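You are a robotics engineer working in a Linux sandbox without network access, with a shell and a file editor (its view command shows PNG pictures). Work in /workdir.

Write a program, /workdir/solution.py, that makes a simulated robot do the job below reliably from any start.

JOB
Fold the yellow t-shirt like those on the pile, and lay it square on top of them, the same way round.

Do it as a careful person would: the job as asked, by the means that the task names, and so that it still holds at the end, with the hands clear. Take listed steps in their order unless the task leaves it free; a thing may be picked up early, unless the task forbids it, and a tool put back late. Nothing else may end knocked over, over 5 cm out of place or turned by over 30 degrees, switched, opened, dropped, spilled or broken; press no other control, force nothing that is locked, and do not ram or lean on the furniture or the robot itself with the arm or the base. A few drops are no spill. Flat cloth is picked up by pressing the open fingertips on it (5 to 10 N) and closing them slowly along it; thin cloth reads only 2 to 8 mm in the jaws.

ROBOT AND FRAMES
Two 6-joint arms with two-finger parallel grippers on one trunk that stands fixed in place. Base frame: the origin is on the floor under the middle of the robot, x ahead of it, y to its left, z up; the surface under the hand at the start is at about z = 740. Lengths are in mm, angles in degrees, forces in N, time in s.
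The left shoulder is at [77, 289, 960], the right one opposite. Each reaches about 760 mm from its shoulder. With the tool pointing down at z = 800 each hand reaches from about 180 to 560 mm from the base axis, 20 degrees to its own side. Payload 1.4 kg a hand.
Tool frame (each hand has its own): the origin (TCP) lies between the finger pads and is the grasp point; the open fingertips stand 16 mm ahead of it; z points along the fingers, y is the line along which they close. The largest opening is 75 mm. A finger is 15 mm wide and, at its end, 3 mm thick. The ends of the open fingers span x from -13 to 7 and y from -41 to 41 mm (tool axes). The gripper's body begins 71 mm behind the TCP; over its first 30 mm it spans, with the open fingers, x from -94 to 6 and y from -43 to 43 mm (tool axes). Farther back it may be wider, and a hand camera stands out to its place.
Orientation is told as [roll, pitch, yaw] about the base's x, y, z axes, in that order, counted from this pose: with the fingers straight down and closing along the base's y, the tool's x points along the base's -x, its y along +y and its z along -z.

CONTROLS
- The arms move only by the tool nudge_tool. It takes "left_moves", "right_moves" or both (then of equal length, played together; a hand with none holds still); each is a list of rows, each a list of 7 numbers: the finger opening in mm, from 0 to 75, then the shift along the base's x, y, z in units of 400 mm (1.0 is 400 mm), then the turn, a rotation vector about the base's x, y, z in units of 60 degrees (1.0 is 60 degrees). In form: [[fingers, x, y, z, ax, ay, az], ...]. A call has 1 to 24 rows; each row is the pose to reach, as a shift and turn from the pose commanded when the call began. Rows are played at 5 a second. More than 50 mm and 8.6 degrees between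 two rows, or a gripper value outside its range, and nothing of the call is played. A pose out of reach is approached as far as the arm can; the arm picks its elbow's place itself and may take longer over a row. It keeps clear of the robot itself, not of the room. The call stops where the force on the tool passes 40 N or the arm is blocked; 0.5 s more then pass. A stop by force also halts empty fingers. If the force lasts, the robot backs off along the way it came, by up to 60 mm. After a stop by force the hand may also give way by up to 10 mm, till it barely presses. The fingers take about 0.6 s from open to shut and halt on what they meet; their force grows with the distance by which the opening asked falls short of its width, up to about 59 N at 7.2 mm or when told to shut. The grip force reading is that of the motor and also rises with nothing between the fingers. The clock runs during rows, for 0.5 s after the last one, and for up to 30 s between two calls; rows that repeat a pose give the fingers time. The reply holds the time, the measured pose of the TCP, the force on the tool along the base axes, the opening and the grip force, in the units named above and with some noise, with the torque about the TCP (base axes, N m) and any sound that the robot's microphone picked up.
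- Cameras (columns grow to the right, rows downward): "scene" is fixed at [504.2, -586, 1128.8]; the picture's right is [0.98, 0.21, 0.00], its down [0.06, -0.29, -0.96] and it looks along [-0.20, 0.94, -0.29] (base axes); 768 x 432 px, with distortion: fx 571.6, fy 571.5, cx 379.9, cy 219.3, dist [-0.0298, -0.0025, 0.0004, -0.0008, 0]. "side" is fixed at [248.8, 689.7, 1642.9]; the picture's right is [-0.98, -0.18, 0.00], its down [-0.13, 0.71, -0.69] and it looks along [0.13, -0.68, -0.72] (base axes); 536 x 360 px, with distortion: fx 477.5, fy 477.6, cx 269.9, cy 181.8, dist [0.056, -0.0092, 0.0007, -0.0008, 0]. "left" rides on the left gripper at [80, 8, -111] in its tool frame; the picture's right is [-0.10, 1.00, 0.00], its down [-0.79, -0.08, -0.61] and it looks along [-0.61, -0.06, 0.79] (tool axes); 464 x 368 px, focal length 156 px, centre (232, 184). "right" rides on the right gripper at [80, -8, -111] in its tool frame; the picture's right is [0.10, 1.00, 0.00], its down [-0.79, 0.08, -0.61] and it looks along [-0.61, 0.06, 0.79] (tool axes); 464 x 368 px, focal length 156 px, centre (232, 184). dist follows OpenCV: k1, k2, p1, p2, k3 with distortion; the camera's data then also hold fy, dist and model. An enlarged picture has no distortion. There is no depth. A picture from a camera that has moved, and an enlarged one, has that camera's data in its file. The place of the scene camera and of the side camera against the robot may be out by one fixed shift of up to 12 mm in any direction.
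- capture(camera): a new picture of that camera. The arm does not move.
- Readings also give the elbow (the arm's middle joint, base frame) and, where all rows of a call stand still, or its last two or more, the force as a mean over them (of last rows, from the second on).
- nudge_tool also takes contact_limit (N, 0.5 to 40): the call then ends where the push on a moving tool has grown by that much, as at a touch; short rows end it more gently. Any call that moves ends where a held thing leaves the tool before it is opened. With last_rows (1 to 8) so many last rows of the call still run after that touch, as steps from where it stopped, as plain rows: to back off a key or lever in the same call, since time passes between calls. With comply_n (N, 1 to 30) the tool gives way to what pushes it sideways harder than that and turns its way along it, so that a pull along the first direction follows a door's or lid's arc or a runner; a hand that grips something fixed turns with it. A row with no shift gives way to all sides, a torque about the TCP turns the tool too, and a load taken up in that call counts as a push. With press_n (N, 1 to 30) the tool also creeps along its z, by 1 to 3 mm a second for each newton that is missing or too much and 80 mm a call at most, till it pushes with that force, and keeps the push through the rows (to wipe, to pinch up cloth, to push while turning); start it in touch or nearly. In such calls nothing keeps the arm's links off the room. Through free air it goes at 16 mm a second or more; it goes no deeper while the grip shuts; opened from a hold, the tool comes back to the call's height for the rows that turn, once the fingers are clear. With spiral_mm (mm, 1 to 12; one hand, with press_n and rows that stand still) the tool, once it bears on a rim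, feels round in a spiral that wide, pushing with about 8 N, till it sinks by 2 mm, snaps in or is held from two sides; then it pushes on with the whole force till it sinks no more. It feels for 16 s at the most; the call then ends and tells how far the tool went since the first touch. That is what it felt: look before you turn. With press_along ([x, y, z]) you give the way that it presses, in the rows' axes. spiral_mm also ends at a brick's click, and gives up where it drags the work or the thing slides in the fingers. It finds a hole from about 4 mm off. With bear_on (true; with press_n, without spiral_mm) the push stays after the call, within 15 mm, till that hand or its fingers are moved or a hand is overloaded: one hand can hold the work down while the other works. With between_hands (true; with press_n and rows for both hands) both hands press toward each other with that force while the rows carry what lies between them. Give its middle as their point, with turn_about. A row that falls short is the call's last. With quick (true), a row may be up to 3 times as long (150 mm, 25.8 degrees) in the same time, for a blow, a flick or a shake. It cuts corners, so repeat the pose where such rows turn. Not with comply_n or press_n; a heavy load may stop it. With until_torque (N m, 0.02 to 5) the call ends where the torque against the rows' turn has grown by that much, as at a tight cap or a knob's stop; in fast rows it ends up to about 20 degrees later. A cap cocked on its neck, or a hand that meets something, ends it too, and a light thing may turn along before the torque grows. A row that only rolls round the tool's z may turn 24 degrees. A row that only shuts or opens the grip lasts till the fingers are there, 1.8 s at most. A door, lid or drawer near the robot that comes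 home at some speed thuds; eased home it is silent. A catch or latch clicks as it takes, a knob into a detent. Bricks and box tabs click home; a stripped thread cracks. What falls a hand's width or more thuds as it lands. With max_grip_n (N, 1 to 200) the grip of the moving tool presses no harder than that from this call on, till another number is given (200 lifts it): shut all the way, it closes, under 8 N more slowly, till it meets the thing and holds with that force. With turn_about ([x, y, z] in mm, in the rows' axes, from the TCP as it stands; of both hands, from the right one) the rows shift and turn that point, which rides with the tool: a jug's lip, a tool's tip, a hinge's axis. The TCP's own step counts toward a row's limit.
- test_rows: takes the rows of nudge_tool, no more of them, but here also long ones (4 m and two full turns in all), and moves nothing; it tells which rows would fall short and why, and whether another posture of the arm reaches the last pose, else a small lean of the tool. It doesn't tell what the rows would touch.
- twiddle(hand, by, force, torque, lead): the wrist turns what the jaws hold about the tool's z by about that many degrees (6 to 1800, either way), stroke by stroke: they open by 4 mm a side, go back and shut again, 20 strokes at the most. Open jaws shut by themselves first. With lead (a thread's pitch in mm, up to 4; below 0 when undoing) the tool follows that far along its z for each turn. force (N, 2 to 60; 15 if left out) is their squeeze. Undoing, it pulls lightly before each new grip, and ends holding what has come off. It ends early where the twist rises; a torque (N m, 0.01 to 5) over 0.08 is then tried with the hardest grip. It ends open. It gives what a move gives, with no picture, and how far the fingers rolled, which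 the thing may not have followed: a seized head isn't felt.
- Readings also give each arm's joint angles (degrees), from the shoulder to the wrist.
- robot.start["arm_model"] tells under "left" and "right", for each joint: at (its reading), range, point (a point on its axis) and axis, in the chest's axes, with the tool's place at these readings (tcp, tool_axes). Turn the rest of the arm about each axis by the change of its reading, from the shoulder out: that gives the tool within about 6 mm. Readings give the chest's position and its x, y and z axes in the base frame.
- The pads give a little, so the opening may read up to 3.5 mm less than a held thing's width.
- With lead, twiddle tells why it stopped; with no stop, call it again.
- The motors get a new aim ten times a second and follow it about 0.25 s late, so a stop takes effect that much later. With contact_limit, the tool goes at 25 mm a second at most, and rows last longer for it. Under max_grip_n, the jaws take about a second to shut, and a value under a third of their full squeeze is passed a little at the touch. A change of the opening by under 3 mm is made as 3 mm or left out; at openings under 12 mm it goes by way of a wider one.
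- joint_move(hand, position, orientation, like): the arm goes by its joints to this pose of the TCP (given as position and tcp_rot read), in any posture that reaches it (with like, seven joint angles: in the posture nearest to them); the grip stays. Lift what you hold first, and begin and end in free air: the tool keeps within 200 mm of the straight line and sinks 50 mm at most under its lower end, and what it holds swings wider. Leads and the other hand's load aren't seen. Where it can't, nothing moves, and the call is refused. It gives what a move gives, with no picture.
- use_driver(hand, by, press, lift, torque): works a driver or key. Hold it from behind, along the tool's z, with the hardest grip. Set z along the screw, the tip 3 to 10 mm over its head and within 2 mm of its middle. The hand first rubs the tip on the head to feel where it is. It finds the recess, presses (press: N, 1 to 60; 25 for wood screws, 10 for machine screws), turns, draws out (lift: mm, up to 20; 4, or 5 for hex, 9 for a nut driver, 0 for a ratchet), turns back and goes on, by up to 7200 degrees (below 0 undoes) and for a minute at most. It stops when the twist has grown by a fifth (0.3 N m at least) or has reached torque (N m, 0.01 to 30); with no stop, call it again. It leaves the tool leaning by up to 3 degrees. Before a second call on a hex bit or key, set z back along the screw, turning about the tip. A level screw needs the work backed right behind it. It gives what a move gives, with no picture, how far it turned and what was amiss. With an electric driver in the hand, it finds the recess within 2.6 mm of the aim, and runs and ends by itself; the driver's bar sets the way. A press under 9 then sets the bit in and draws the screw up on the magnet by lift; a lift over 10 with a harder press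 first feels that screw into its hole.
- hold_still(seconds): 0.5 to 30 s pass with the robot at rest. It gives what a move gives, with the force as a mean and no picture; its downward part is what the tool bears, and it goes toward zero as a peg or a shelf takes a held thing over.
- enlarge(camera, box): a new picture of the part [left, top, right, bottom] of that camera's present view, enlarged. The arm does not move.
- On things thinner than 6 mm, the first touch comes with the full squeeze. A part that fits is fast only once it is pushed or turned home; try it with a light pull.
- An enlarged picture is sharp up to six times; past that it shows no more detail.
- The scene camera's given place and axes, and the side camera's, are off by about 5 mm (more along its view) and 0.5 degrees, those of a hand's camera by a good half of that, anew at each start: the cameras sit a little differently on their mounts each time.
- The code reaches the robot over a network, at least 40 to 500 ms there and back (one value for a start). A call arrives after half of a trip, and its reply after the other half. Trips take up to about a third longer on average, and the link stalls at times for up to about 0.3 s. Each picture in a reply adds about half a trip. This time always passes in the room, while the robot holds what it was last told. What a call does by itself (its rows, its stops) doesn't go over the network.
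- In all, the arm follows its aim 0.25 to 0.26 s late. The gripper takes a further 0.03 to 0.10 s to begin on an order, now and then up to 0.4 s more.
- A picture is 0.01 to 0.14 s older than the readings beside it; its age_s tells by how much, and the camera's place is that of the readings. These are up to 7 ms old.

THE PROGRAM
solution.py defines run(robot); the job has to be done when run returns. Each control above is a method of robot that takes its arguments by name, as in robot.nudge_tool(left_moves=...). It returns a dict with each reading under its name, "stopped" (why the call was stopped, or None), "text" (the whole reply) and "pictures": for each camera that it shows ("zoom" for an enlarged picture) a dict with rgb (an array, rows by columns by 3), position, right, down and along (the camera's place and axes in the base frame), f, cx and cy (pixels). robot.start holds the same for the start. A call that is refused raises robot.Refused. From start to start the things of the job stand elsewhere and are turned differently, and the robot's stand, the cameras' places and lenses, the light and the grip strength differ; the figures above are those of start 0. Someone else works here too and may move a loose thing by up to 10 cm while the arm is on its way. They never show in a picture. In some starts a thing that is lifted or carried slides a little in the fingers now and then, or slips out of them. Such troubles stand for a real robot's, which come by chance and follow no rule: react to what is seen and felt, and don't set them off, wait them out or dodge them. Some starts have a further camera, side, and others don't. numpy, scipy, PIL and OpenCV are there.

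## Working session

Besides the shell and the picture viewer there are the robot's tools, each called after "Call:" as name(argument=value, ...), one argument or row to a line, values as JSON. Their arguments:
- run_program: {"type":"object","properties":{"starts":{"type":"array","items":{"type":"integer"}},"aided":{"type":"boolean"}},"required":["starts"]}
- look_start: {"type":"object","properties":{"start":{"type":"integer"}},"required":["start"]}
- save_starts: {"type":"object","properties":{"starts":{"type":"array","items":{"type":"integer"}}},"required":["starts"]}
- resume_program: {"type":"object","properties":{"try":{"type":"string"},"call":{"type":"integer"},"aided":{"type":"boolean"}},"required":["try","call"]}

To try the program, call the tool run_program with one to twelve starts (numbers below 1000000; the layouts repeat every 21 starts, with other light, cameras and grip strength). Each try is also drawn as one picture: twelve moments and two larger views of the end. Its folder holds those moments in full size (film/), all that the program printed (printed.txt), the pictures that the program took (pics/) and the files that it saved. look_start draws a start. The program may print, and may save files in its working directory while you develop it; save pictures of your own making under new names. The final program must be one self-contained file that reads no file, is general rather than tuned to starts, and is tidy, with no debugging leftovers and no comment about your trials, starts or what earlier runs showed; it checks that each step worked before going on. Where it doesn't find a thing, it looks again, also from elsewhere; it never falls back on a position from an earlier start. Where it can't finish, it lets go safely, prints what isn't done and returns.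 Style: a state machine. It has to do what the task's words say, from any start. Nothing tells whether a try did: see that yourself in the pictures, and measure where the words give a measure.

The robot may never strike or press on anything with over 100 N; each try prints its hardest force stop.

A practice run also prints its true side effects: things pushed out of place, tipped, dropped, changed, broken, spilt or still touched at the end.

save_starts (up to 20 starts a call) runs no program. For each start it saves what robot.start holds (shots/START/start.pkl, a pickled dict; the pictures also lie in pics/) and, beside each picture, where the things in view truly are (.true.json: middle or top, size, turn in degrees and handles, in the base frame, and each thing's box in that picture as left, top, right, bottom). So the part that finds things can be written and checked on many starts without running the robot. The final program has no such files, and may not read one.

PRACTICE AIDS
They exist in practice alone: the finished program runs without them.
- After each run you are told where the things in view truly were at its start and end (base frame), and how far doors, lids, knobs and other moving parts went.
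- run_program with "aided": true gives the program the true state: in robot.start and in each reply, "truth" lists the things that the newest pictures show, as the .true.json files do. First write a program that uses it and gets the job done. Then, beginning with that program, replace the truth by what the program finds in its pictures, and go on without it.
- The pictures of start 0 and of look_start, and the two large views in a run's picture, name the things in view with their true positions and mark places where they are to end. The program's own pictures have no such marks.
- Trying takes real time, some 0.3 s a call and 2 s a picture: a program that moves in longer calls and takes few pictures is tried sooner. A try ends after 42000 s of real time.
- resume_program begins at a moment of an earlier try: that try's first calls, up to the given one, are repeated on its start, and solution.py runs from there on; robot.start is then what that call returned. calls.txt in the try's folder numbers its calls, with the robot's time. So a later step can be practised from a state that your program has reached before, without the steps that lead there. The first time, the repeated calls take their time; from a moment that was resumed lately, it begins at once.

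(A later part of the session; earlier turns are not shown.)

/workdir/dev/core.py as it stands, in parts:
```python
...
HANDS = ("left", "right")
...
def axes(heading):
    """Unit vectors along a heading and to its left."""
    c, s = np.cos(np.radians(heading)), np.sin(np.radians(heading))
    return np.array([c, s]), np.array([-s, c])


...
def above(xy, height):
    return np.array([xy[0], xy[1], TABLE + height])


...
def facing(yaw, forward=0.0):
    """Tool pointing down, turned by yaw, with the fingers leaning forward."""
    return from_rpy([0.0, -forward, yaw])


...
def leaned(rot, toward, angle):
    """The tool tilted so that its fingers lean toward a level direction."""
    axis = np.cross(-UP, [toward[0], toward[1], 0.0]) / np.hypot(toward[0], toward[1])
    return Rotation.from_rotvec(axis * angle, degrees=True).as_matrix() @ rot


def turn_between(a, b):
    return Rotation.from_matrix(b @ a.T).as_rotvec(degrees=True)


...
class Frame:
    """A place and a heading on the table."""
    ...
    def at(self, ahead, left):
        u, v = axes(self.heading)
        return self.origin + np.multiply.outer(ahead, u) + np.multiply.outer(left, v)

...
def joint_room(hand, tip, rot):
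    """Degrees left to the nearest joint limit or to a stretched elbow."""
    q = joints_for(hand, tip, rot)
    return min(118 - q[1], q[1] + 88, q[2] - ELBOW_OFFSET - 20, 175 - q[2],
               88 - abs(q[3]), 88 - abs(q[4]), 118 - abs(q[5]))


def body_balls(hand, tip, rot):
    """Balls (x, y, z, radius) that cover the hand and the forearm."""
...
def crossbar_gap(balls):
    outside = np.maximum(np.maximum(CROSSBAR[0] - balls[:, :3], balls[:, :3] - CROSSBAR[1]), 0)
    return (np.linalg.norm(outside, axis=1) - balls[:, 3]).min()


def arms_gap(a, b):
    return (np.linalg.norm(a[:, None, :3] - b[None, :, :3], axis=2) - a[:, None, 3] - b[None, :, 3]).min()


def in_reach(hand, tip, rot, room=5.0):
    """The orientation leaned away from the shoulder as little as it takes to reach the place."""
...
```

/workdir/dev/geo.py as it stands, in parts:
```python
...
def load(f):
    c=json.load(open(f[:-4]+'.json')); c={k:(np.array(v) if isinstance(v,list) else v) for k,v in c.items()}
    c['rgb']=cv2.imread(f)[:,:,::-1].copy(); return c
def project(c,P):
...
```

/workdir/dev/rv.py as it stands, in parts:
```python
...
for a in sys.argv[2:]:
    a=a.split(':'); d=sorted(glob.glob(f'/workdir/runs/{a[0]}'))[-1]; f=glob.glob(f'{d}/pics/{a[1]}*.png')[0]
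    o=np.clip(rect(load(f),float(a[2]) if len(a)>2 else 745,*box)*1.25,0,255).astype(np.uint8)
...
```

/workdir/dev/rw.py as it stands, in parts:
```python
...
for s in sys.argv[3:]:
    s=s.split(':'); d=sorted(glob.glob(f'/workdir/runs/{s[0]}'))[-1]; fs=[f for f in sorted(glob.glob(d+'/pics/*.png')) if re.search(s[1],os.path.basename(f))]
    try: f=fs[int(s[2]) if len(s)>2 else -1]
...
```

Call:
run_program(
  starts=[5,7,12,11,17,0,1,3,4,8,9,14],
  aided=true,
)

```text
start 5: the program crashed; ended at 58 s after 24 calls; force stops 0; side effects: none; picture: runs/009_start5/film.png
truly, at the start (base frame, mm): yellow t-shirt middle [492.0, 46.0, 742.0], its own corners (two of the hem, then the upper outer ends) [[278.0, 235.0, 742.0], [245.0, -96.0, 742.0], [581.0, -216.0, 743.0], [631.0, 286.0, 743.0]], the middle of its top edge [694.0, 26.0, 742.0], 100% lying open; folded yellow t-shirt middle [551.0, -382.0, 771.0], turned -108.0 degrees; folded yellow t-shirt middle [550.0, -377.0, 750.0], turned -110.0 degrees
truly, at the end (base frame, mm): yellow t-shirt middle [339.0, 263.0, 756.0], its own corners (two of the hem, then the upper outer ends) [[315.0, 396.0, 751.0], [270.0, 298.0, 742.0], [295.0, 275.0, 741.0], [500.0, 290.0, 742.0]], the middle of its top edge [296.0, 120.0, 742.0], 34% lying open
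5 ('A', 75, 'fold', 10)
Traceback (most recent call last):
  File "solution.py", line 451, in run
    halve(A,WORK.shifted((nk[0]+hem[0])/2,nk[1]),V[0],V[1])
    ~~~~~^^^^^^^^^^^^^^^^^^^^^^^^^^^^^^^^^^^^^^^^^^^^^^^^^^
  File "solution.py", line 405, in halve
    pinch(A,{h:Pose(above(M.at(0,side[h]*b),4),R[h],44) for h in HANDS},7); snap(A,'left','right')
    ~~~~~^^^^^^^^^^^^^^^^^^^^^^^^^^^^^^^^^^^^^^^^^^^^^^^^^^^^^^^^^^^^^^^^^
  File "solution.py", line 355, in pinch
    press(A, goals, push)
    ~~~~~^^^^^^^^^^^^^^^^
  File "solution.py", line 347, in press
    travel(A, {h: raised(h, p, 45) for h, p in goals.items()}, 90)
    ~~~~~~^^^^^^^^^^^^^^^^^^^^^^^^^^^^^^^^^^^^^^^^^^^^^^^^^^^^^^^^
  File "solution.py", line 342, in travel
    A.move(paths, step=45, turn=7.5)
    ~~~~~~^^^^^^^^^^^^^^^^^^^^^^^^^^
  File "solution.py", line 229, in move
    self.play(rows[first:first + 24])
    ~~~~~~~~~^^^^^^^^^^^^^^^^^^^^^^^^
  File "solution.py", line 256, in play
    raise Halted(self.reading["stopped"] or "a pose was out of reach")
<run_path>.Halted: a pose was out of reach

start 7: the program ran to its end; ended at 118 s after 81 calls; force stops 0; side effects: none; picture: runs/009_start7/film.png
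truly, at the start (base frame, mm): yellow t-shirt middle [473.0, 79.0, 742.0], its own corners (two of the hem, then the upper outer ends) [[238.0, 240.0, 742.0], [245.0, -93.0, 742.0], [593.0, -171.0, 743.0], [582.0, 334.0, 743.0]], the middle of its top edge [676.0, 83.0, 742.0], 100% lying open; folded yellow t-shirt middle [430.0, -318.0, 771.0], turned -117.0 degrees; folded yellow t-shirt middle [428.0, -309.0, 750.0], turned -120.0 degrees
truly, at the end (base frame, mm): yellow t-shirt middle [427.0, -325.0, 801.0], its own corners (two of the hem, then the upper outer ends) [[483.0, -318.0, 783.0], [498.0, -371.0, 783.0], [469.0, -391.0, 783.0], [493.0, -332.0, 799.0]], the middle of its top edge [500.0, -388.0, 798.0], 25% lying open; folded yellow t-shirt middle [430.0, -318.0, 771.0], turned -117.0 degrees; folded yellow t-shirt middle [428.0, -309.0, 750.0], turned -120.0 degrees
7 ('A', 75, 'fold', 50)

start 12: the program ran to its end; ended at 124 s after 78 calls; force stops 0; side effects: none; picture: runs/009_start12/film.png
truly, at the start (base frame, mm): yellow t-shirt middle [485.0, 157.0, 742.0], its own corners (two of the hem, then the upper outer ends) [[276.0, 351.0, 742.0], [235.0, 20.0, 742.0], [568.0, -107.0, 743.0], [630.0, 393.0, 743.0]], the middle of its top edge [686.0, 132.0, 742.0], 100% lying open; folded yellow t-shirt middle [452.0, -314.0, 771.0], turned -116.0 degrees; folded yellow t-shirt middle [451.0, -305.0, 750.0], turned -118.0 degrees
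truly, at the end (base frame, mm): yellow t-shirt middle [428.0, -313.0, 797.0], its own corners (two of the hem, then the upper outer ends) [[515.0, -312.0, 790.0], [477.0, -404.0, 792.0], [490.0, -447.0, 744.0], [438.0, -298.0, 812.0]], the middle of its top edge [505.0, -370.0, 808.0], 28% lying open; folded yellow t-shirt middle [452.0, -314.0, 771.0], turned -116.0 degrees; folded yellow t-shirt middle [451.0, -305.0, 750.0], turned -118.0 degrees
12 ('B', 80, 'fold', 10)

start 11: the program crashed; ended at 87 s after 42 calls; force stops 0; side effects: kid tee is still touched; picture: runs/009_start11/film.png
truly, at the start (base frame, mm): yellow t-shirt middle [507.0, 160.0, 742.0], its own corners (two of the hem, then the upper outer ends) [[230.0, 227.0, 742.0], [355.0, -81.0, 742.0], [708.0, -31.0, 742.0], [518.0, 437.0, 742.0]], the middle of its top edge [695.0, 236.0, 742.0], 100% lying open; folded yellow t-shirt middle [539.0, -257.0, 771.0], turned -78.0 degrees; folded yellow t-shirt middle [538.0, -248.0, 750.0], turned -81.0 degrees
truly, at the end (base frame, mm): yellow t-shirt middle [453.0, 43.0, 751.0], its own corners (two of the hem, then the upper outer ends) [[570.0, 64.0, 749.0], [528.0, -72.0, 751.0], [504.0, 22.0, 745.0], [507.0, 49.0, 745.0]], the middle of its top edge [553.0, 6.0, 747.0], 32% lying open; folded yellow t-shirt middle [538.0, -248.0, 750.0], turned -81.0 degrees; folded yellow t-shirt middle [539.0, -257.0, 771.0], turned -78.0 degrees
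11 ('A', 75, 'fold', 50)
Traceback (most recent call last):
  File "solution.py", line 451, in run
    halve(A,WORK.shifted((nk[0]+hem[0])/2,nk[1]),V[0],V[1])
    ~~~~~^^^^^^^^^^^^^^^^^^^^^^^^^^^^^^^^^^^^^^^^^^^^^^^^^^
  File "solution.py", line 415, in halve
    let_go(A,HANDS,26)
    ~~~~~~^^^^^^^^^^^^
  File "solution.py", line 363, in let_go
    A.move({h: A.change(h, gap=gap) for h in hands})
    ~~~~~~^^^^^^^^^^^^^^^^^^^^^^^^^^^^^^^^^^^^^^^^^^
  File "solution.py", line 229, in move
    self.play(rows[first:first + 24])
    ~~~~~~~~~^^^^^^^^^^^^^^^^^^^^^^^^
  File "solution.py", line 256, in play
    raise Halted(self.reading["stopped"] or "a pose was out of reach")
<run_path>.Halted: a pose was out of reach

start 17: the program ran to its end; ended at 129 s after 81 calls; force stops 0; side effects: none; picture: runs/009_start17/film.png
truly, at the start (base frame, mm): yellow t-shirt middle [519.0, 61.0, 742.0], its own corners (two of the hem, then the upper outer ends) [[250.0, 156.0, 742.0], [343.0, -164.0, 742.0], [699.0, -150.0, 743.0], [559.0, 335.0, 743.0]], the middle of its top edge [714.0, 117.0, 742.0], 100% lying open; folded yellow t-shirt middle [465.0, -377.0, 771.0], turned -114.0 degrees; folded yellow t-shirt middle [463.0, -368.0, 750.0], turned -117.0 degrees
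truly, at the end (base frame, mm): yellow t-shirt middle [471.0, -388.0, 798.0], its own corners (two of the hem, then the upper outer ends) [[517.0, -411.0, 783.0], [503.0, -417.0, 783.0], [525.0, -490.0, 770.0], [549.0, -346.0, 783.0]], the middle of its top edge [565.0, -429.0, 791.0], 30% lying open; folded yellow t-shirt middle [465.0, -377.0, 771.0], turned -114.0 degrees; folded yellow t-shirt middle [463.0, -368.0, 750.0], turned -117.0 degrees
17 ('B', 80, 'fold', 50)

start 0: the program ran to its end; ended at 133 s after 78 calls; force stops 0; side effects: none; picture: runs/009_start0/film.png
truly, at the start (base frame, mm): yellow t-shirt middle [469.0, 71.0, 742.0], its own corners (two of the hem, then the upper outer ends) [[229.0, 225.0, 742.0], [247.0, -107.0, 742.0], [597.0, -175.0, 743.0], [571.0, 329.0, 743.0]], the middle of its top edge [672.0, 82.0, 742.0], 100% lying open; folded yellow t-shirt middle [460.0, -406.0, 771.0], turned -65.0 degrees; folded yellow t-shirt middle [457.0, -405.0, 750.0], turned -67.0 degrees
truly, at the end (base frame, mm): yellow t-shirt middle [464.0, -405.0, 808.0], its own corners (two of the hem, then the upper outer ends) [[552.0, -333.0, 791.0], [547.0, -418.0, 800.0], [536.0, -443.0, 818.0], [493.0, -410.0, 825.0]], the middle of its top edge [558.0, -435.0, 792.0], 19% lying open; folded yellow t-shirt middle [460.0, -406.0, 771.0], turned -65.0 degrees; folded yellow t-shirt middle [457.0, -405.0, 750.0], turned -67.0 degrees
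0 ('A', 75, 'pleat', 0)

start 1: the program ran to its end; ended at 147 s after 78 calls; force stops 0; side effects: none; picture: runs/009_start1/film.png
truly, at the start (base frame, mm): yellow t-shirt middle [438.0, -22.0, 742.0], its own corners (two of the hem, then the upper outer ends) [[182.0, 103.0, 742.0], [238.0, -225.0, 742.0], [594.0, -252.0, 742.0], [508.0, 246.0, 743.0]], the middle of its top edge [638.0, 12.0, 742.0], 100% lying open; folded yellow t-shirt middle [479.0, -461.0, 771.0], turned -68.0 degrees; folded yellow t-shirt middle [476.0, -457.0, 750.0], turned -71.0 degrees
truly, at the end (base frame, mm): yellow t-shirt middle [482.0, -455.0, 806.0], its own corners (two of the hem, then the upper outer ends) [[559.0, -385.0, 787.0], [571.0, -454.0, 797.0], [534.0, -434.0, 799.0], [536.0, -406.0, 782.0]], the middle of its top edge [542.0, -433.0, 787.0], 22% lying open; folded yellow t-shirt middle [479.0, -461.0, 771.0], turned -68.0 degrees; folded yellow t-shirt middle [476.0, -457.0, 750.0], turned -71.0 degrees
1 ('B', 80, 'pleat', 0)

start 3: the program crashed; ended at 87 s after 52 calls; force stops 1, the hardest at 40 N; side effects: none; picture: runs/009_start3/film.png
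truly, at the start (base frame, mm): yellow t-shirt middle [546.0, 49.0, 742.0], its own corners (two of the hem, then the upper outer ends) [[313.0, 213.0, 742.0], [317.0, -120.0, 742.0], [664.0, -202.0, 743.0], [658.0, 302.0, 743.0]], the middle of its top edge [749.0, 51.0, 742.0], 100% lying open; folded yellow t-shirt middle [378.0, -323.0, 771.0], turned -71.0 degrees; folded yellow t-shirt middle [376.0, -317.0, 750.0], turned -74.0 degrees
truly, at the end (base frame, mm): yellow t-shirt middle [453.0, 47.0, 750.0], its own corners (two of the hem, then the upper outer ends) [[592.0, 156.0, 753.0], [543.0, -56.0, 753.0], [507.0, 16.0, 745.0], [547.0, 104.0, 746.0]], the middle of its top edge [544.0, 7.0, 747.0], 36% lying open; folded yellow t-shirt middle [376.0, -317.0, 750.0], turned -74.0 degrees; folded yellow t-shirt middle [378.0, -323.0, 771.0], turned -71.0 degrees
3 ('A', 75, 'corner', 45)
Traceback (most recent call last):
  File "solution.py", line 454, in run
    carry(A,LAID.shifted(-8),P,V[2],V[3])
    ~~~~~^^^^^^^^^^^^^^^^^^^^^^^^^^^^^^^^
  File "solution.py", line 428, in carry
    press(A,{h:at(-18,50,0)},3); log(A,'scoop set',[h]); snap(A,'right')
    ~~~~~^^^^^^^^^^^^^^^^^^^^^^
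  File "solution.py", line 350, in press
    A.move({h: [replace(p, tip=p.tip + miss[h] + dz * UP, push=f) for dz, f in ((8, 0), (0, 0), (0, push / 2), (0, push))]
    ~~~~~~^^^^^^^^^^^^^^^^^^^^^^^^^^^^^^^^^^^^^^^^^^^^^^^^^^^^^^^^^^^^^^^^^^^^^^^^^^^^^^^^^^^^^^^^^^^^^^^^^^^^^^^^^^^^^^^^
  File "solution.py", line 229, in move
    self.play(rows[first:first + 24])
    ~~~~~~~~~^^^^^^^^^^^^^^^^^^^^^^^^
  File "solution.py", line 256, in play
    raise Halted(self.reading["stopped"] or "a pose was out of reach")
<run_path>.Halted: stopped in row 5 (right hand): the force on the tool passed its limit at 40 N (the readings are from after the stop); the commanded pose is now the measured one

start 4: the program ran to its end; ended at 111 s after 78 calls; force stops 0; side effects: none; picture: runs/009_start4/film.png
truly, at the start (base frame, mm): yellow t-shirt middle [501.0, 123.0, 742.0], its own corners (two of the hem, then the upper outer ends) [[299.0, 324.0, 742.0], [246.0, -5.0, 742.0], [575.0, -144.0, 743.0], [654.0, 354.0, 743.0]], the middle of its top edge [701.0, 91.0, 742.0], 100% lying open; folded yellow t-shirt middle [365.0, -300.0, 771.0], turned -57.0 degrees; folded yellow t-shirt middle [360.0, -301.0, 750.0], turned -59.0 degrees
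truly, at the end (base frame, mm): yellow t-shirt middle [329.0, -298.0, 794.0], its own corners (two of the hem, then the upper outer ends) [[352.0, -184.0, 749.0], [367.0, -272.0, 799.0], [363.0, -282.0, 806.0], [282.0, -157.0, 741.0]], the middle of its top edge [419.0, -271.0, 785.0], 31% lying open; folded yellow t-shirt middle [365.0, -300.0, 771.0], turned -57.0 degrees; folded yellow t-shirt middle [360.0, -301.0, 750.0], turned -59.0 degrees
4 ('B', 80, 'corner', 10)

start 8: the program ran to its end; ended at 113 s after 81 calls; force stops 0; side effects: none; picture: runs/009_start8/film.png
truly, at the start (base frame, mm): yellow t-shirt middle [501.0, 146.0, 742.0], its own corners (two of the hem, then the upper outer ends) [[250.0, 281.0, 742.0], [293.0, -49.0, 742.0], [647.0, -90.0, 743.0], [582.0, 410.0, 743.0]], the middle of its top edge [702.0, 172.0, 742.0], 100% lying open; folded yellow t-shirt middle [453.0, -330.0, 771.0], turned -89.0 degrees; folded yellow t-shirt middle [451.0, -327.0, 750.0], turned -91.0 degrees
truly, at the end (base frame, mm): yellow t-shirt middle [448.0, -245.0, 779.0], its own corners (two of the hem, then the upper outer ends) [[412.0, -58.0, 746.0], [541.0, -209.0, 749.0], [467.0, -279.0, 807.0], [485.0, -140.0, 756.0]], the middle of its top edge [537.0, -280.0, 785.0], 34% lying open; folded yellow t-shirt middle [453.0, -330.0, 771.0], turned -89.0 degrees; folded yellow t-shirt middle [451.0, -327.0, 750.0], turned -91.0 degrees
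8 ('A', 75, 'side', 45)

start 9: the program crashed; ended at 140 s after 72 calls; force stops 0; side effects: kid tee is still touched; picture: runs/009_start9/film.png
truly, at the start (base frame, mm): yellow t-shirt middle [472.0, 26.0, 742.0], its own corners (two of the hem, then the upper outer ends) [[209.0, 136.0, 742.0], [284.0, -188.0, 742.0], [641.0, -194.0, 743.0], [527.0, 298.0, 743.0]], the middle of its top edge [670.0, 72.0, 742.0], 100% lying open; folded yellow t-shirt middle [426.0, -308.0, 771.0], turned -86.0 degrees; folded yellow t-shirt middle [427.0, -303.0, 750.0], turned -89.0 degrees
truly, at the end (base frame, mm): yellow t-shirt middle [412.0, -297.0, 792.0], its own corners (two of the hem, then the upper outer ends) [[464.0, -132.0, 742.0], [497.0, -347.0, 783.0], [495.0, -353.0, 795.0], [446.0, -251.0, 789.0]], the middle of its top edge [519.0, -305.0, 783.0], 34% lying open; folded yellow t-shirt middle [427.0, -314.0, 771.0], turned -84.0 degrees; folded yellow t-shirt middle [427.0, -304.0, 750.0], turned -89.0 degrees
9 ('A', 82, 'sidelow', 45)
Traceback (most recent call last):
  File "solution.py", line 454, in run
    carry(A,LAID.shifted(-8),P,V[2],V[3])
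    ~~~~~^^^^^^^^^^^^^^^^^^^^^^^^^^^^^^^^
  File "solution.py", line 444, in carry
    let_go(A,[h],34)
    ~~~~~~^^^^^^^^^^
  File "solution.py", line 363, in let_go
    A.move({h: A.change(h, gap=gap) for h in hands})
    ~~~~~~^^^^^^^^^^^^^^^^^^^^^^^^^^^^^^^^^^^^^^^^^^
  File "solution.py", line 229, in move
    self.play(rows[first:first + 24])
    ~~~~~~~~~^^^^^^^^^^^^^^^^^^^^^^^^
  File "solution.py", line 256, in play
    raise Halted(self.reading["stopped"] or "a pose was out of reach")
<run_path>.Halted: a pose was out of reach

start 14: the program crashed; ended at 125 s after 70 calls; force stops 0; side effects: kid tee is still touched; picture: runs/009_start14/film.png
truly, at the start (base frame, mm): yellow t-shirt middle [496.0, -11.0, 742.0], its own corners (two of the hem, then the upper outer ends) [[268.0, 160.0, 742.0], [261.0, -173.0, 742.0], [606.0, -266.0, 743.0], [614.0, 239.0, 743.0]], the middle of its top edge [699.0, -15.0, 742.0], 100% lying open; folded yellow t-shirt middle [449.0, -402.0, 771.0], turned -81.0 degrees; folded yellow t-shirt middle [449.0, -394.0, 750.0], turned -84.0 degrees
truly, at the end (base frame, mm): yellow t-shirt middle [430.0, -386.0, 794.0], its own corners (two of the hem, then the upper outer ends) [[498.0, -290.0, 757.0], [496.0, -468.0, 804.0], [505.0, -486.0, 815.0], [477.0, -303.0, 775.0]], the middle of its top edge [528.0, -392.0, 783.0], 30% lying open; folded yellow t-shirt middle [451.0, -409.0, 771.0], turned -80.0 degrees; folded yellow t-shirt middle [449.0, -394.0, 750.0], turned -84.0 degrees
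14 ('B', 80, 'sidelow', 10)
Traceback (most recent call last):
  File "solution.py", line 454, in run
    carry(A,LAID.shifted(-8),P,V[2],V[3])
    ~~~~~^^^^^^^^^^^^^^^^^^^^^^^^^^^^^^^^
  File "solution.py", line 444, in carry
    let_go(A,[h],34)
    ~~~~~~^^^^^^^^^^
  File "solution.py", line 364, in let_go
    A.move({h: [A.change(h, -25 * A.pose[h].rot[:, 2] + 5 * UP, push=0),
    ~~~~~~^^^^^^^^^^^^^^^^^^^^^^^^^^^^^^^^^^^^^^^^^^^^^^^^^^^^^^^^^^^^^^
  File "solution.py", line 229, in move
    self.play(rows[first:first + 24])
    ~~~~~~~~~^^^^^^^^^^^^^^^^^^^^^^^^
  File "solution.py", line 256, in play
    raise Halted(self.reading["stopped"] or "a pose was out of reach")
<run_path>.Halted: a pose was out of reach
```

```bash
cd /workdir; S="7 12 17 0 1 3 4 8 9 14"; python3 dev/rw.py 10 450,115,-60,250,135,1.45 $(for s in $S; do echo 009_start$s:left:2; done); cp dev/t.png /tmp/a.png;  python3 dev/rw.py 5 460,40,-20,170,186,1.0,755 $(for s in $S; do echo 009_start$s:left:4; done); python3 -c "
import cv2,numpy as np
a=cv2.imread('/tmp/a.png');b=cv2.imread('dev/t.png');w=min(a.shape[1],b.shape[1]);cv2.imwrite('dev/t.png',np.vstack([a[:,:w],b[:,:w]]))"; for s in 5 7 12 11 17 0 1 3 4 8 9 14; do echo $s $(grep -A2 -E "^--- (closed|scooped)" runs/009_start$s/log.txt | grep -o "gap=[0-9.]*" | tr -d 'gap=' | tr '\n' ' ') $(grep -A2 -E "^--- (up|half top|c over|c near)" runs/009_start$s/log.txt | grep -o "gap=[0-9.]*" | tr -d 'gap=' | tr '\n' ' ' | sed 's/^/ | /') $(grep -o "top_z': [0-9.]*" runs/009_start$s/log.txt | cut -c8-); done
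```

```text
5 4.3 0.0 | 4.3 0.0 750.0 750.0 807.0
7 4.9 2.9 7.7 6.8 3.1 | 4.6 2.8 7.1 6.2 3.0 748.0 748.0 763.0 781.0
12 3.4 4.9 6.0 3.6 6.0 | 3.1 4.7 4.9 3.4 5.7 748.0 748.0 761.0 797.0
11 2.9 2.3 4.3 7.2 | 2.9 2.3 4.1 6.7 748.0 749.0 763.0
17 3.0 2.9 4.4 3.4 3.2 | 3.0 2.9 4.2 3.2 3.2 748.0 748.0 764.0 790.0
0 4.8 3.0 7.0 4.8 4.1 | 4.4 3.0 4.4 4.1 4.1 748.0 747.0 762.0 781.0
1 4.1 3.1 7.4 3.4 4.8 | 3.8 3.1 6.7 3.4 4.6 749.0 748.0 762.0 797.0
3 3.1 2.6 6.8 7.5 | 3.1 2.6 2.9 7.0 748.0 748.0 765.0 784.0
4 3.4 3.6 3.1 3.1 5.5 | 3.3 3.4 3.0 2.9 5.2 748.0 748.0 763.0 791.0
8 3.3 4.4 6.7 4.8 1.9 | 3.0 3.0 5.9 4.1 1.9 748.0 748.0 770.0 783.0
9 4.5 4.5 5.9 3.8 6.6 | 2.8 4.5 3.5 3.5 6.6 748.0 748.0 761.0 776.0
14 5.0 2.8 3.7 6.5 8.1 | 4.7 2.8 3.4 3.7 7.4 749.0 749.0 763.0 793.0
```

View /workdir/dev/t.png

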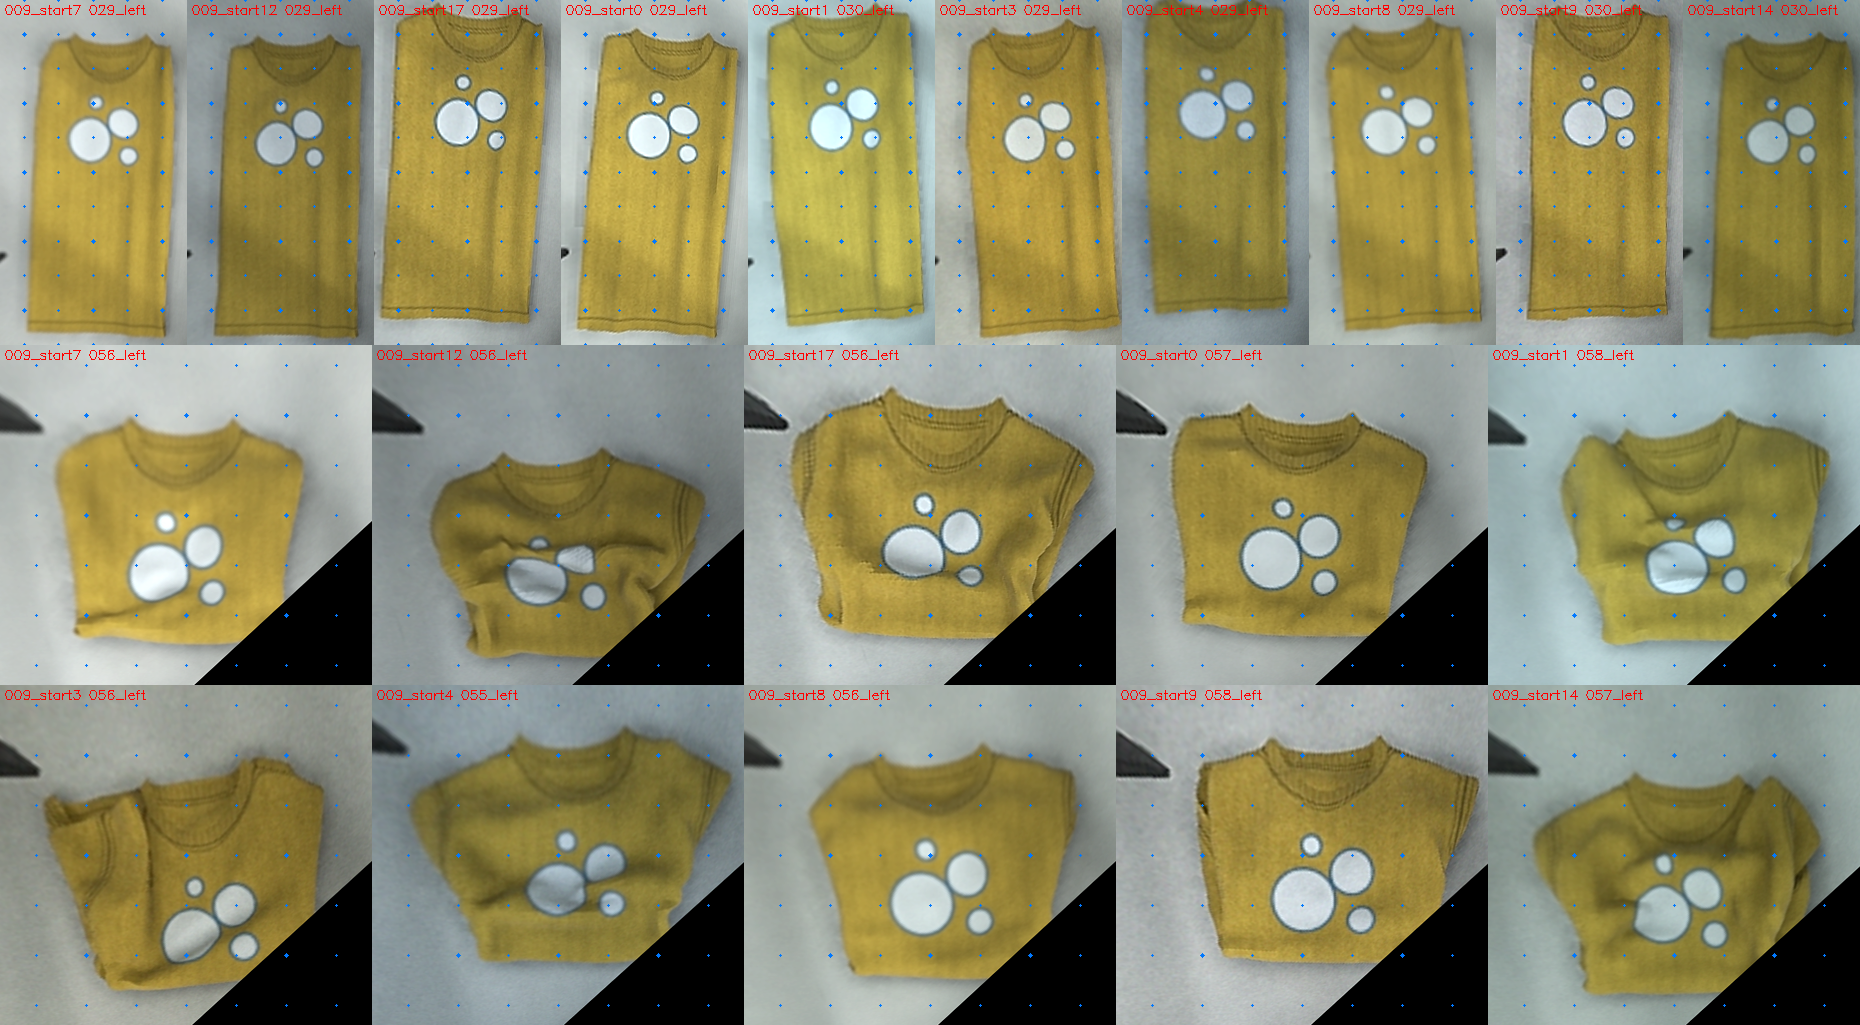

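```bash
cd /workdir; cat > dev/fin.py <<'E'
import sys,glob,json,subprocess,cv2,numpy as np,re
sys.path.insert(0,'/workdir/dev'); from geo import *
# fin.py run cols starts... : last right picture rectified on the pile, with the pile's outline
ims=[]; res=.9
for s in sys.argv[3:]:
    d=f'/workdir/runs/{sys.argv[1]}_start{s}'; T=[t for f in glob.glob(f'/workdir/shots/{int(s)%21}/pics/*.true.json') for t in json.load(open(f))['things'] if t['name'].startswith('folded')]
    p=max(T,key=lambda t:t['centre'][2]); hd=(p['yaw']+180)%180-90; u=np.array([np.cos(np.radians(hd)),np.sin(np.radians(hd))]); v=np.array([-u[1],u[0]])
    A,B=np.meshgrid(np.arange(170,-170,-res),np.arange(165,-165,-res),indexing='ij'); P=np.dstack([p['centre'][0]+A*u[0]+B*v[0],p['centre'][1]+A*u[1]+B*v[1],np.full_like(A,795)])
    c=load(sorted(glob.glob(d+'/pics/*right.png'))[-1]); q=project(c,P).astype(np.float32)-.5
    o=np.clip(cv2.remap(c['rgb'],q[...,0],q[...,1],cv2.INTER_CUBIC)[:,:,::-1]*1.25,0,255).astype(np.uint8)
    cv2.rectangle(o,(int((165-94.5)/res),int((170-114.5)/res)),(int((165+94.5)/res),int((170+114.5)/res)),(255,120,0),1); cv2.putText(o,s,(4,14),0,.5,(0,0,255),1); ims.append(o)
cols=int(sys.argv[2])
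while len(ims)%cols: ims.append(ims[0]*0)
cv2.imwrite('/workdir/dev/t.png',np.vstack([np.hstack(ims[i:i+cols]) for i in range(0,len(ims),cols)]))
E
cat > dev/cr.py <<'E'
import sys,glob,re,os,cv2,numpy as np
# cr.py cols size run:regex:from:to ... : crops round the yellow cloth
cols,w=int(sys.argv[1]),int(sys.argv[2]); ims=[]
for a in sys.argv[3:]:
    a=a.split(':'); d=sorted(glob.glob(f'/workdir/runs/{a[0]}'))[-1]
    for f in sorted(glob.glob(d+'/pics/*.png')):
        n=os.path.basename(f)
        if not re.search(a[1],n) or (len(a)>2 and not int(a[2])<=int(n.split('_')[0])<=int(a[3])): continue
        im=cv2.imread(f); h=cv2.cvtColor(cv2.blur(im,(3,3)),cv2.COLOR_BGR2HSV); m=((h[...,0]>18)&(h[...,0]<36)&(h[...,1]>140)&(h[...,2]>50)).astype(np.uint8)
        k,l,st,_=cv2.connectedComponentsWithStats(cv2.morphologyEx(m,cv2.MORPH_CLOSE,np.ones((7,7))))
        if k<2: continue
        x,y,a_,b_,_=st[1+np.argmax(st[1:,4])]; r=max(a_,b_)*.62+25; M=np.array([[w/2/r,0,w/2-(x+a_/2)*w/2/r],[0,w/2/r,w/2-(y+b_/2)*w/2/r]])
        o=np.clip(cv2.warpAffine(im,M,(w,w),flags=cv2.INTER_CUBIC)*1.3,0,255).astype(np.uint8); cv2.putText(o,os.path.basename(d)[9:]+' '+n[:-4],(4,14),0,.45,(0,0,255),1); ims.append(o)
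while len(ims)%cols: ims.append(ims[0]*0)
cv2.imwrite('/workdir/dev/t.png',np.vstack([np.hstack(ims[i:i+cols]) for i in range(0,len(ims),cols)]))
E
python3 dev/fin.py 009 5 7 12 17 0 1; cp dev/t.png /tmp/a.png; python3 dev/cr.py 7 262 009_start7:side:35:90 009_start0:side:35:90 ; python3 -c "
import cv2,numpy as np
a=cv2.imread('/tmp/a.png');b=cv2.imread('dev/t.png');w=min(a.shape[1],b.shape[1]);cv2.imwrite('dev/t.png',np.vstack([a[:,:w],b[:,:w]]))"
```

```text
(no output)
```

View /workdir/dev/t.png

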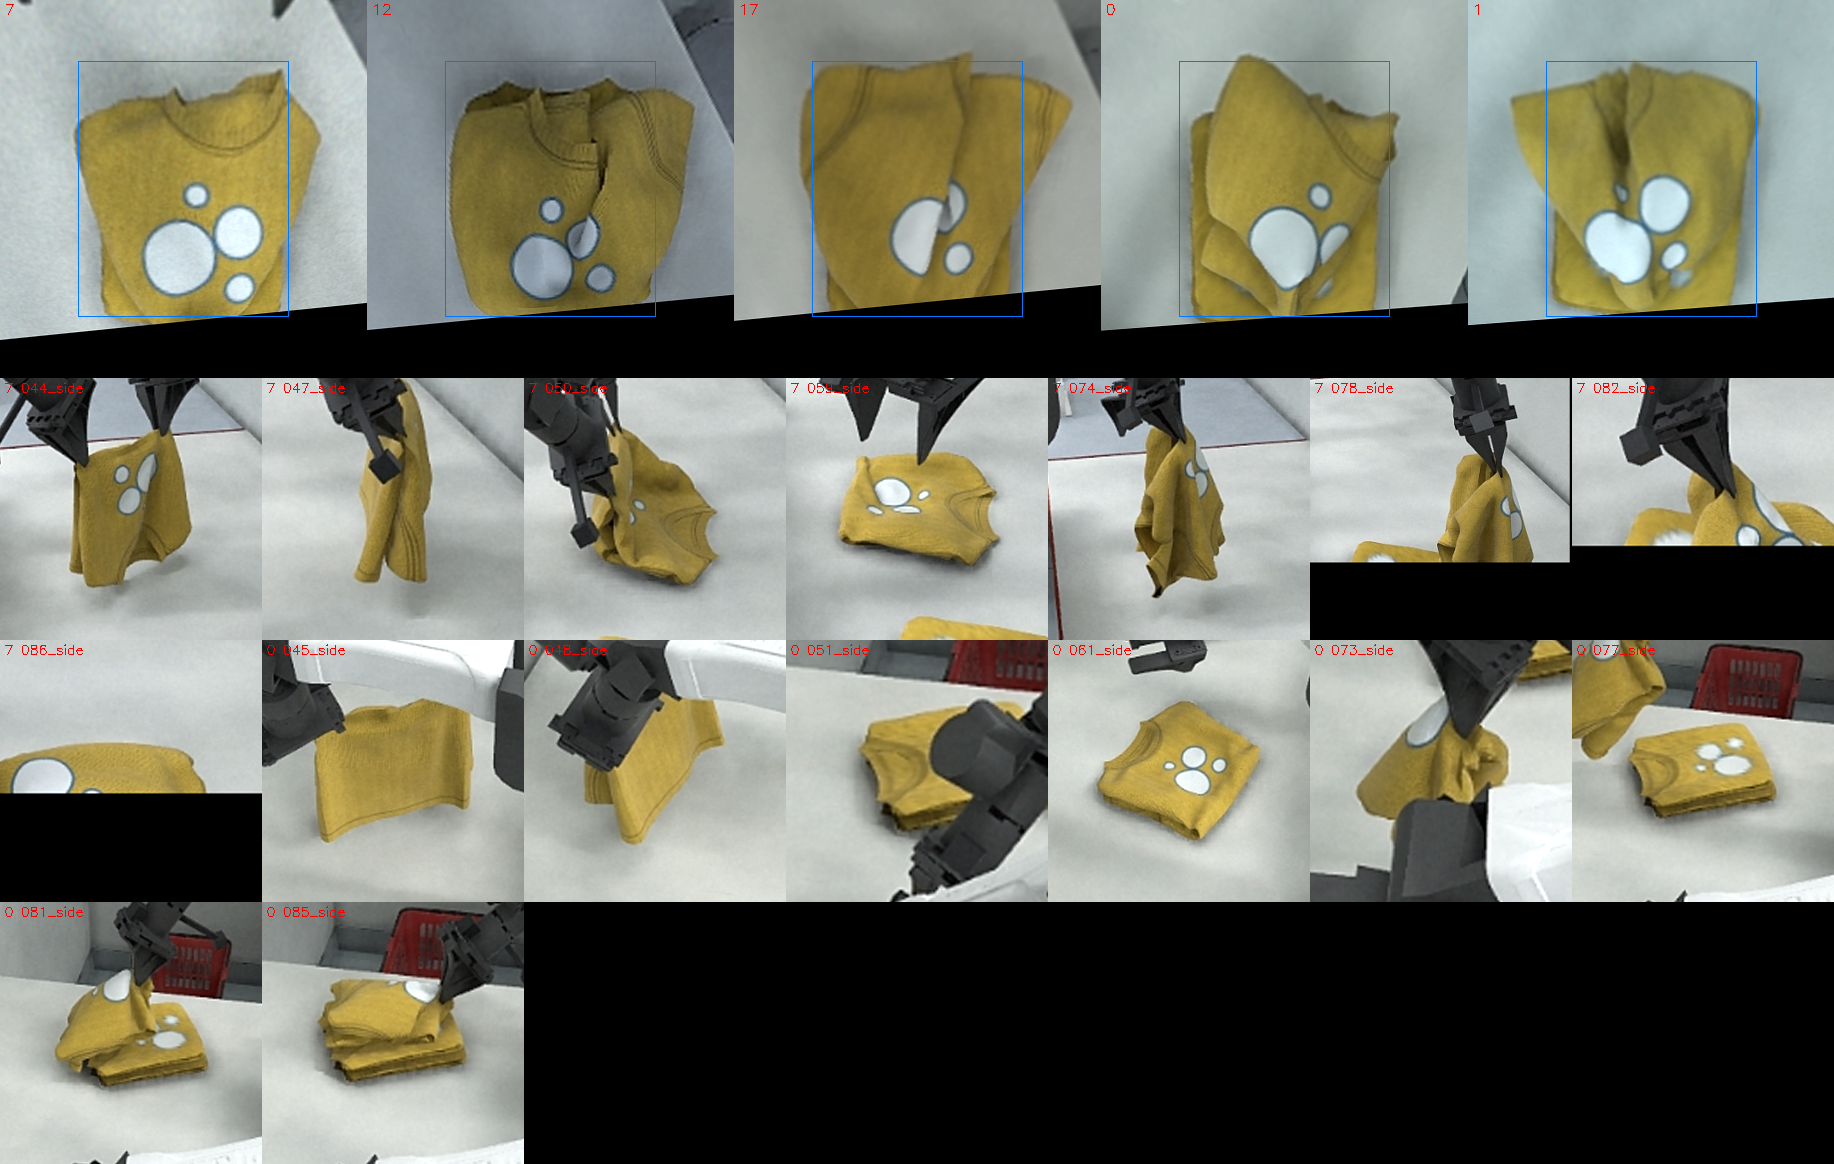

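```bash
cd /workdir; python3 dev/cr.py 6 305 '009_start9:side|scene|left:62:95' '009_start14:side|scene|left:62:95'
```

```text
(no output)
```

View /workdir/dev/t.png

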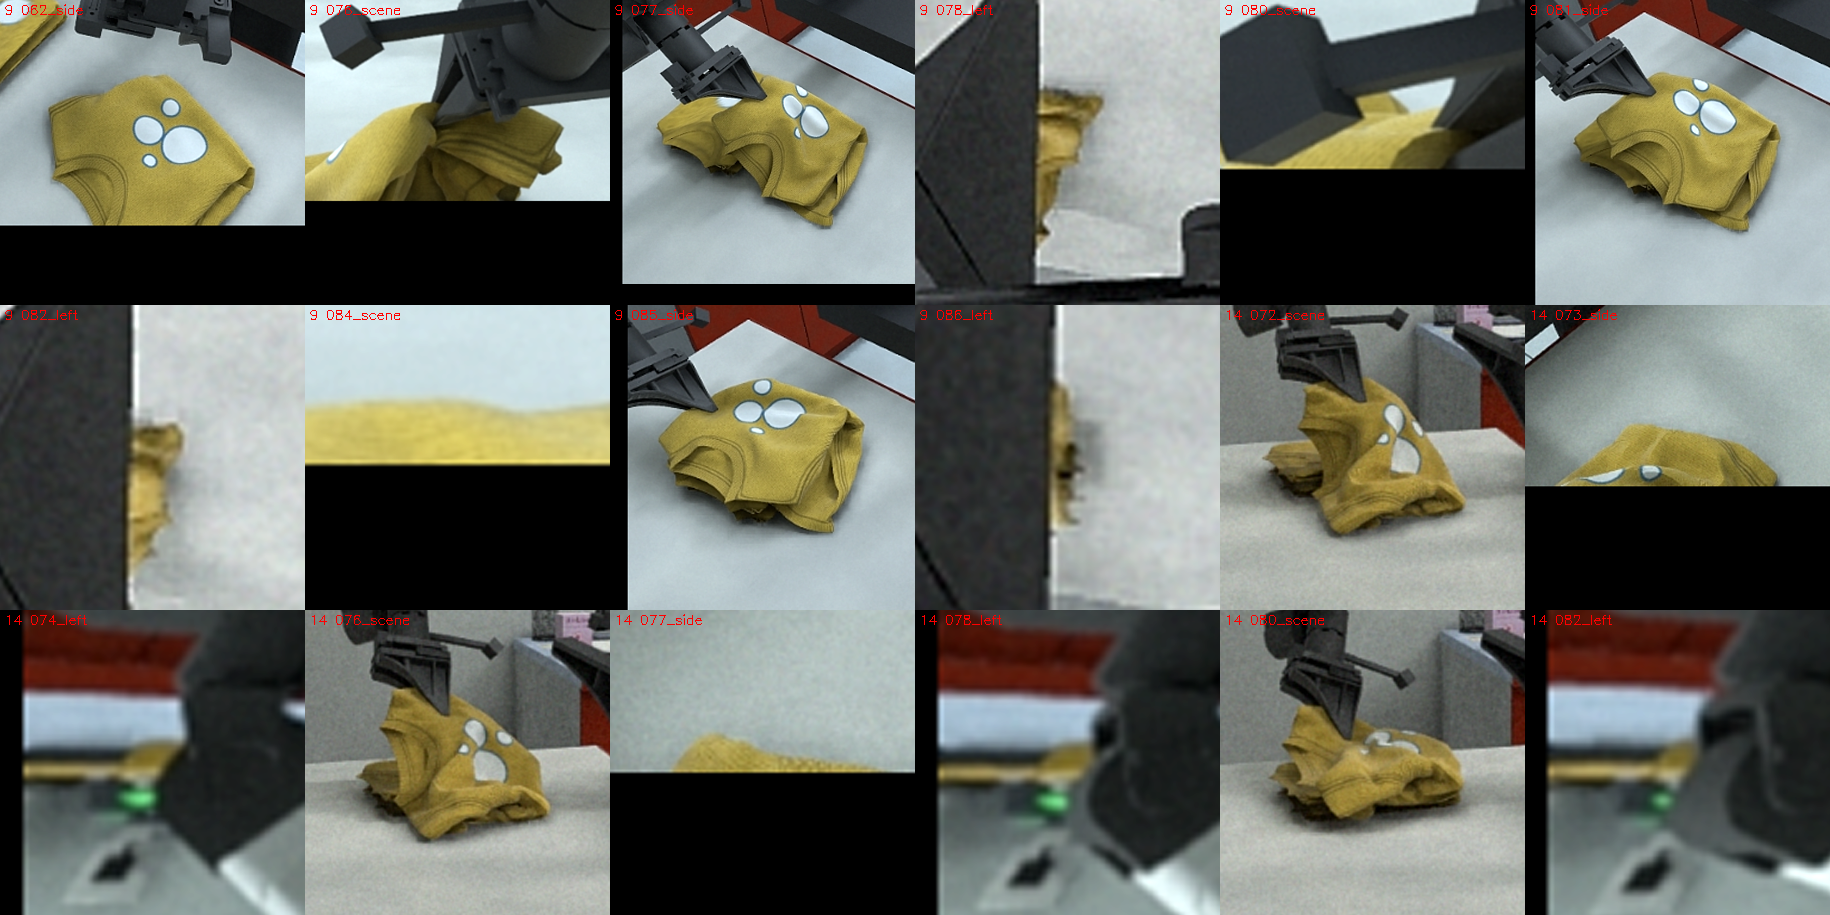

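```bash
cd /workdir; cat > /tmp/q.py <<'E'
exec(open('/workdir/dev/core.py').read()); exec(open('/workdir/dev/mid.py').read())
import itertools
KEY=[(-100,50,0),(20,160,10),(130,250,20),(-30,410,20)]
def score(P,near,yaws,pit):
    worst=999; mx=0
    for t,z,ln in KEY:
        B=[]
        for h in HANDS:
            a=-100 if h==near else 72
            tip=above(P.at(a,t),z); R=leaned(leaned(facing(P.heading+yaws[h]),axes(P.heading)[0],pit[h]),axes(P.heading)[1],ln)
            Q=in_reach(h,tip,R)
            if joint_room(h,tip,Q)<4: return -99,0
            mx=max(mx,np.linalg.norm(turn_between(R,Q)))
            b=body_balls(h,tip,Q); B.append(b); worst=min(worst,crossbar_gap(b)+15)
        worst=min(worst,arms_gap(*B))
    return worst,mx
import sys
for hd in map(int,sys.argv[1:]):
    res=[]
    for x,y in itertools.product((400,450),(-160,-80,0)):
        P=Frame(np.array([x,y],float),hd)
        for near in (('left',) if hd<=-15 else HANDS):
            far=[h for h in HANDS if h!=near][0]
            for pn,pf in ((20,-20),(35,-10),(35,-25),(40,10),(50,0)):
                for yn,yf in ((0,0),(0,180)) if hd<-40 else ((0,0),):
                    s,mx=score(P,near,{near:yn,far:yf},{near:pn,far:pf})
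                    res.append((round(s),round(mx),x,y,near[0],pn,pf,yf))
    print(hd,sorted(res,reverse=True)[:4])
E
(python3 /tmp/q.py -75 -60 -45 -30 & python3 /tmp/q.py -15 0 15 30; wait)
```

```text
-75 [(110, 12, 450, 0, 'l', 35, -25, 0), (109, 12, 450, -80, 'l', 35, -25, 0), (105, 18, 450, -160, 'l', 35, -25, 0), (101, 16, 450, -160, 'l', 35, -25, 180)]
-60 [(69, 30, 450, -160, 'l', 35, -25, 0), (69, 24, 450, 0, 'l', 35, -25, 0), (69, 22, 450, -80, 'l', 35, -25, 0), (69, 18, 450, 0, 'l', 35, -10, 180)]
-45 [(54, 34, 450, 0, 'l', 20, -20, 0), (50, 30, 450, -80, 'l', 20, -20, 0), (47, 66, 450, 0, 'l', 20, -20, 180), (44, 36, 450, -160, 'l', 20, -20, 0)]
-30 [(36, 44, 450, 0, 'l', 20, -20, 0), (34, 44, 450, -80, 'l', 20, -20, 0), (31, 46, 450, -160, 'l', 20, -20, 0), (20, 42, 400, -160, 'l', 20, -20, 0)]
-15 [(20, 48, 400, 0, 'l', 20, -20, 0), (20, 46, 400, -80, 'l', 20, -20, 0), (19, 56, 450, 0, 'l', 20, -20, 0), (19, 56, 450, -160, 'l', 20, -20, 0)]
0 [(20, 70, 450, -80, 'l', 35, -25, 0), (19, 46, 450, 0, 'l', 50, 0, 0), (19, 42, 450, -80, 'l', 50, 0, 0), (18, 56, 450, 0, 'l', 35, -10, 0)]
15 [(12, 70, 400, 0, 'r', 35, -10, 0), (12, 52, 450, 0, 'l', 50, 0, 0), (10, 44, 400, 0, 'l', 40, 10, 0), (8, 70, 450, -160, 'l', 50, 0, 0)]
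30 [(50, 70, 400, -80, 'r', 50, 0, 0), (40, 64, 400, 0, 'r', 50, 0, 0), (27, 70, 450, 0, 'r', 50, 0, 0), (27, 68, 400, 0, 'r', 35, -10, 0)]
```

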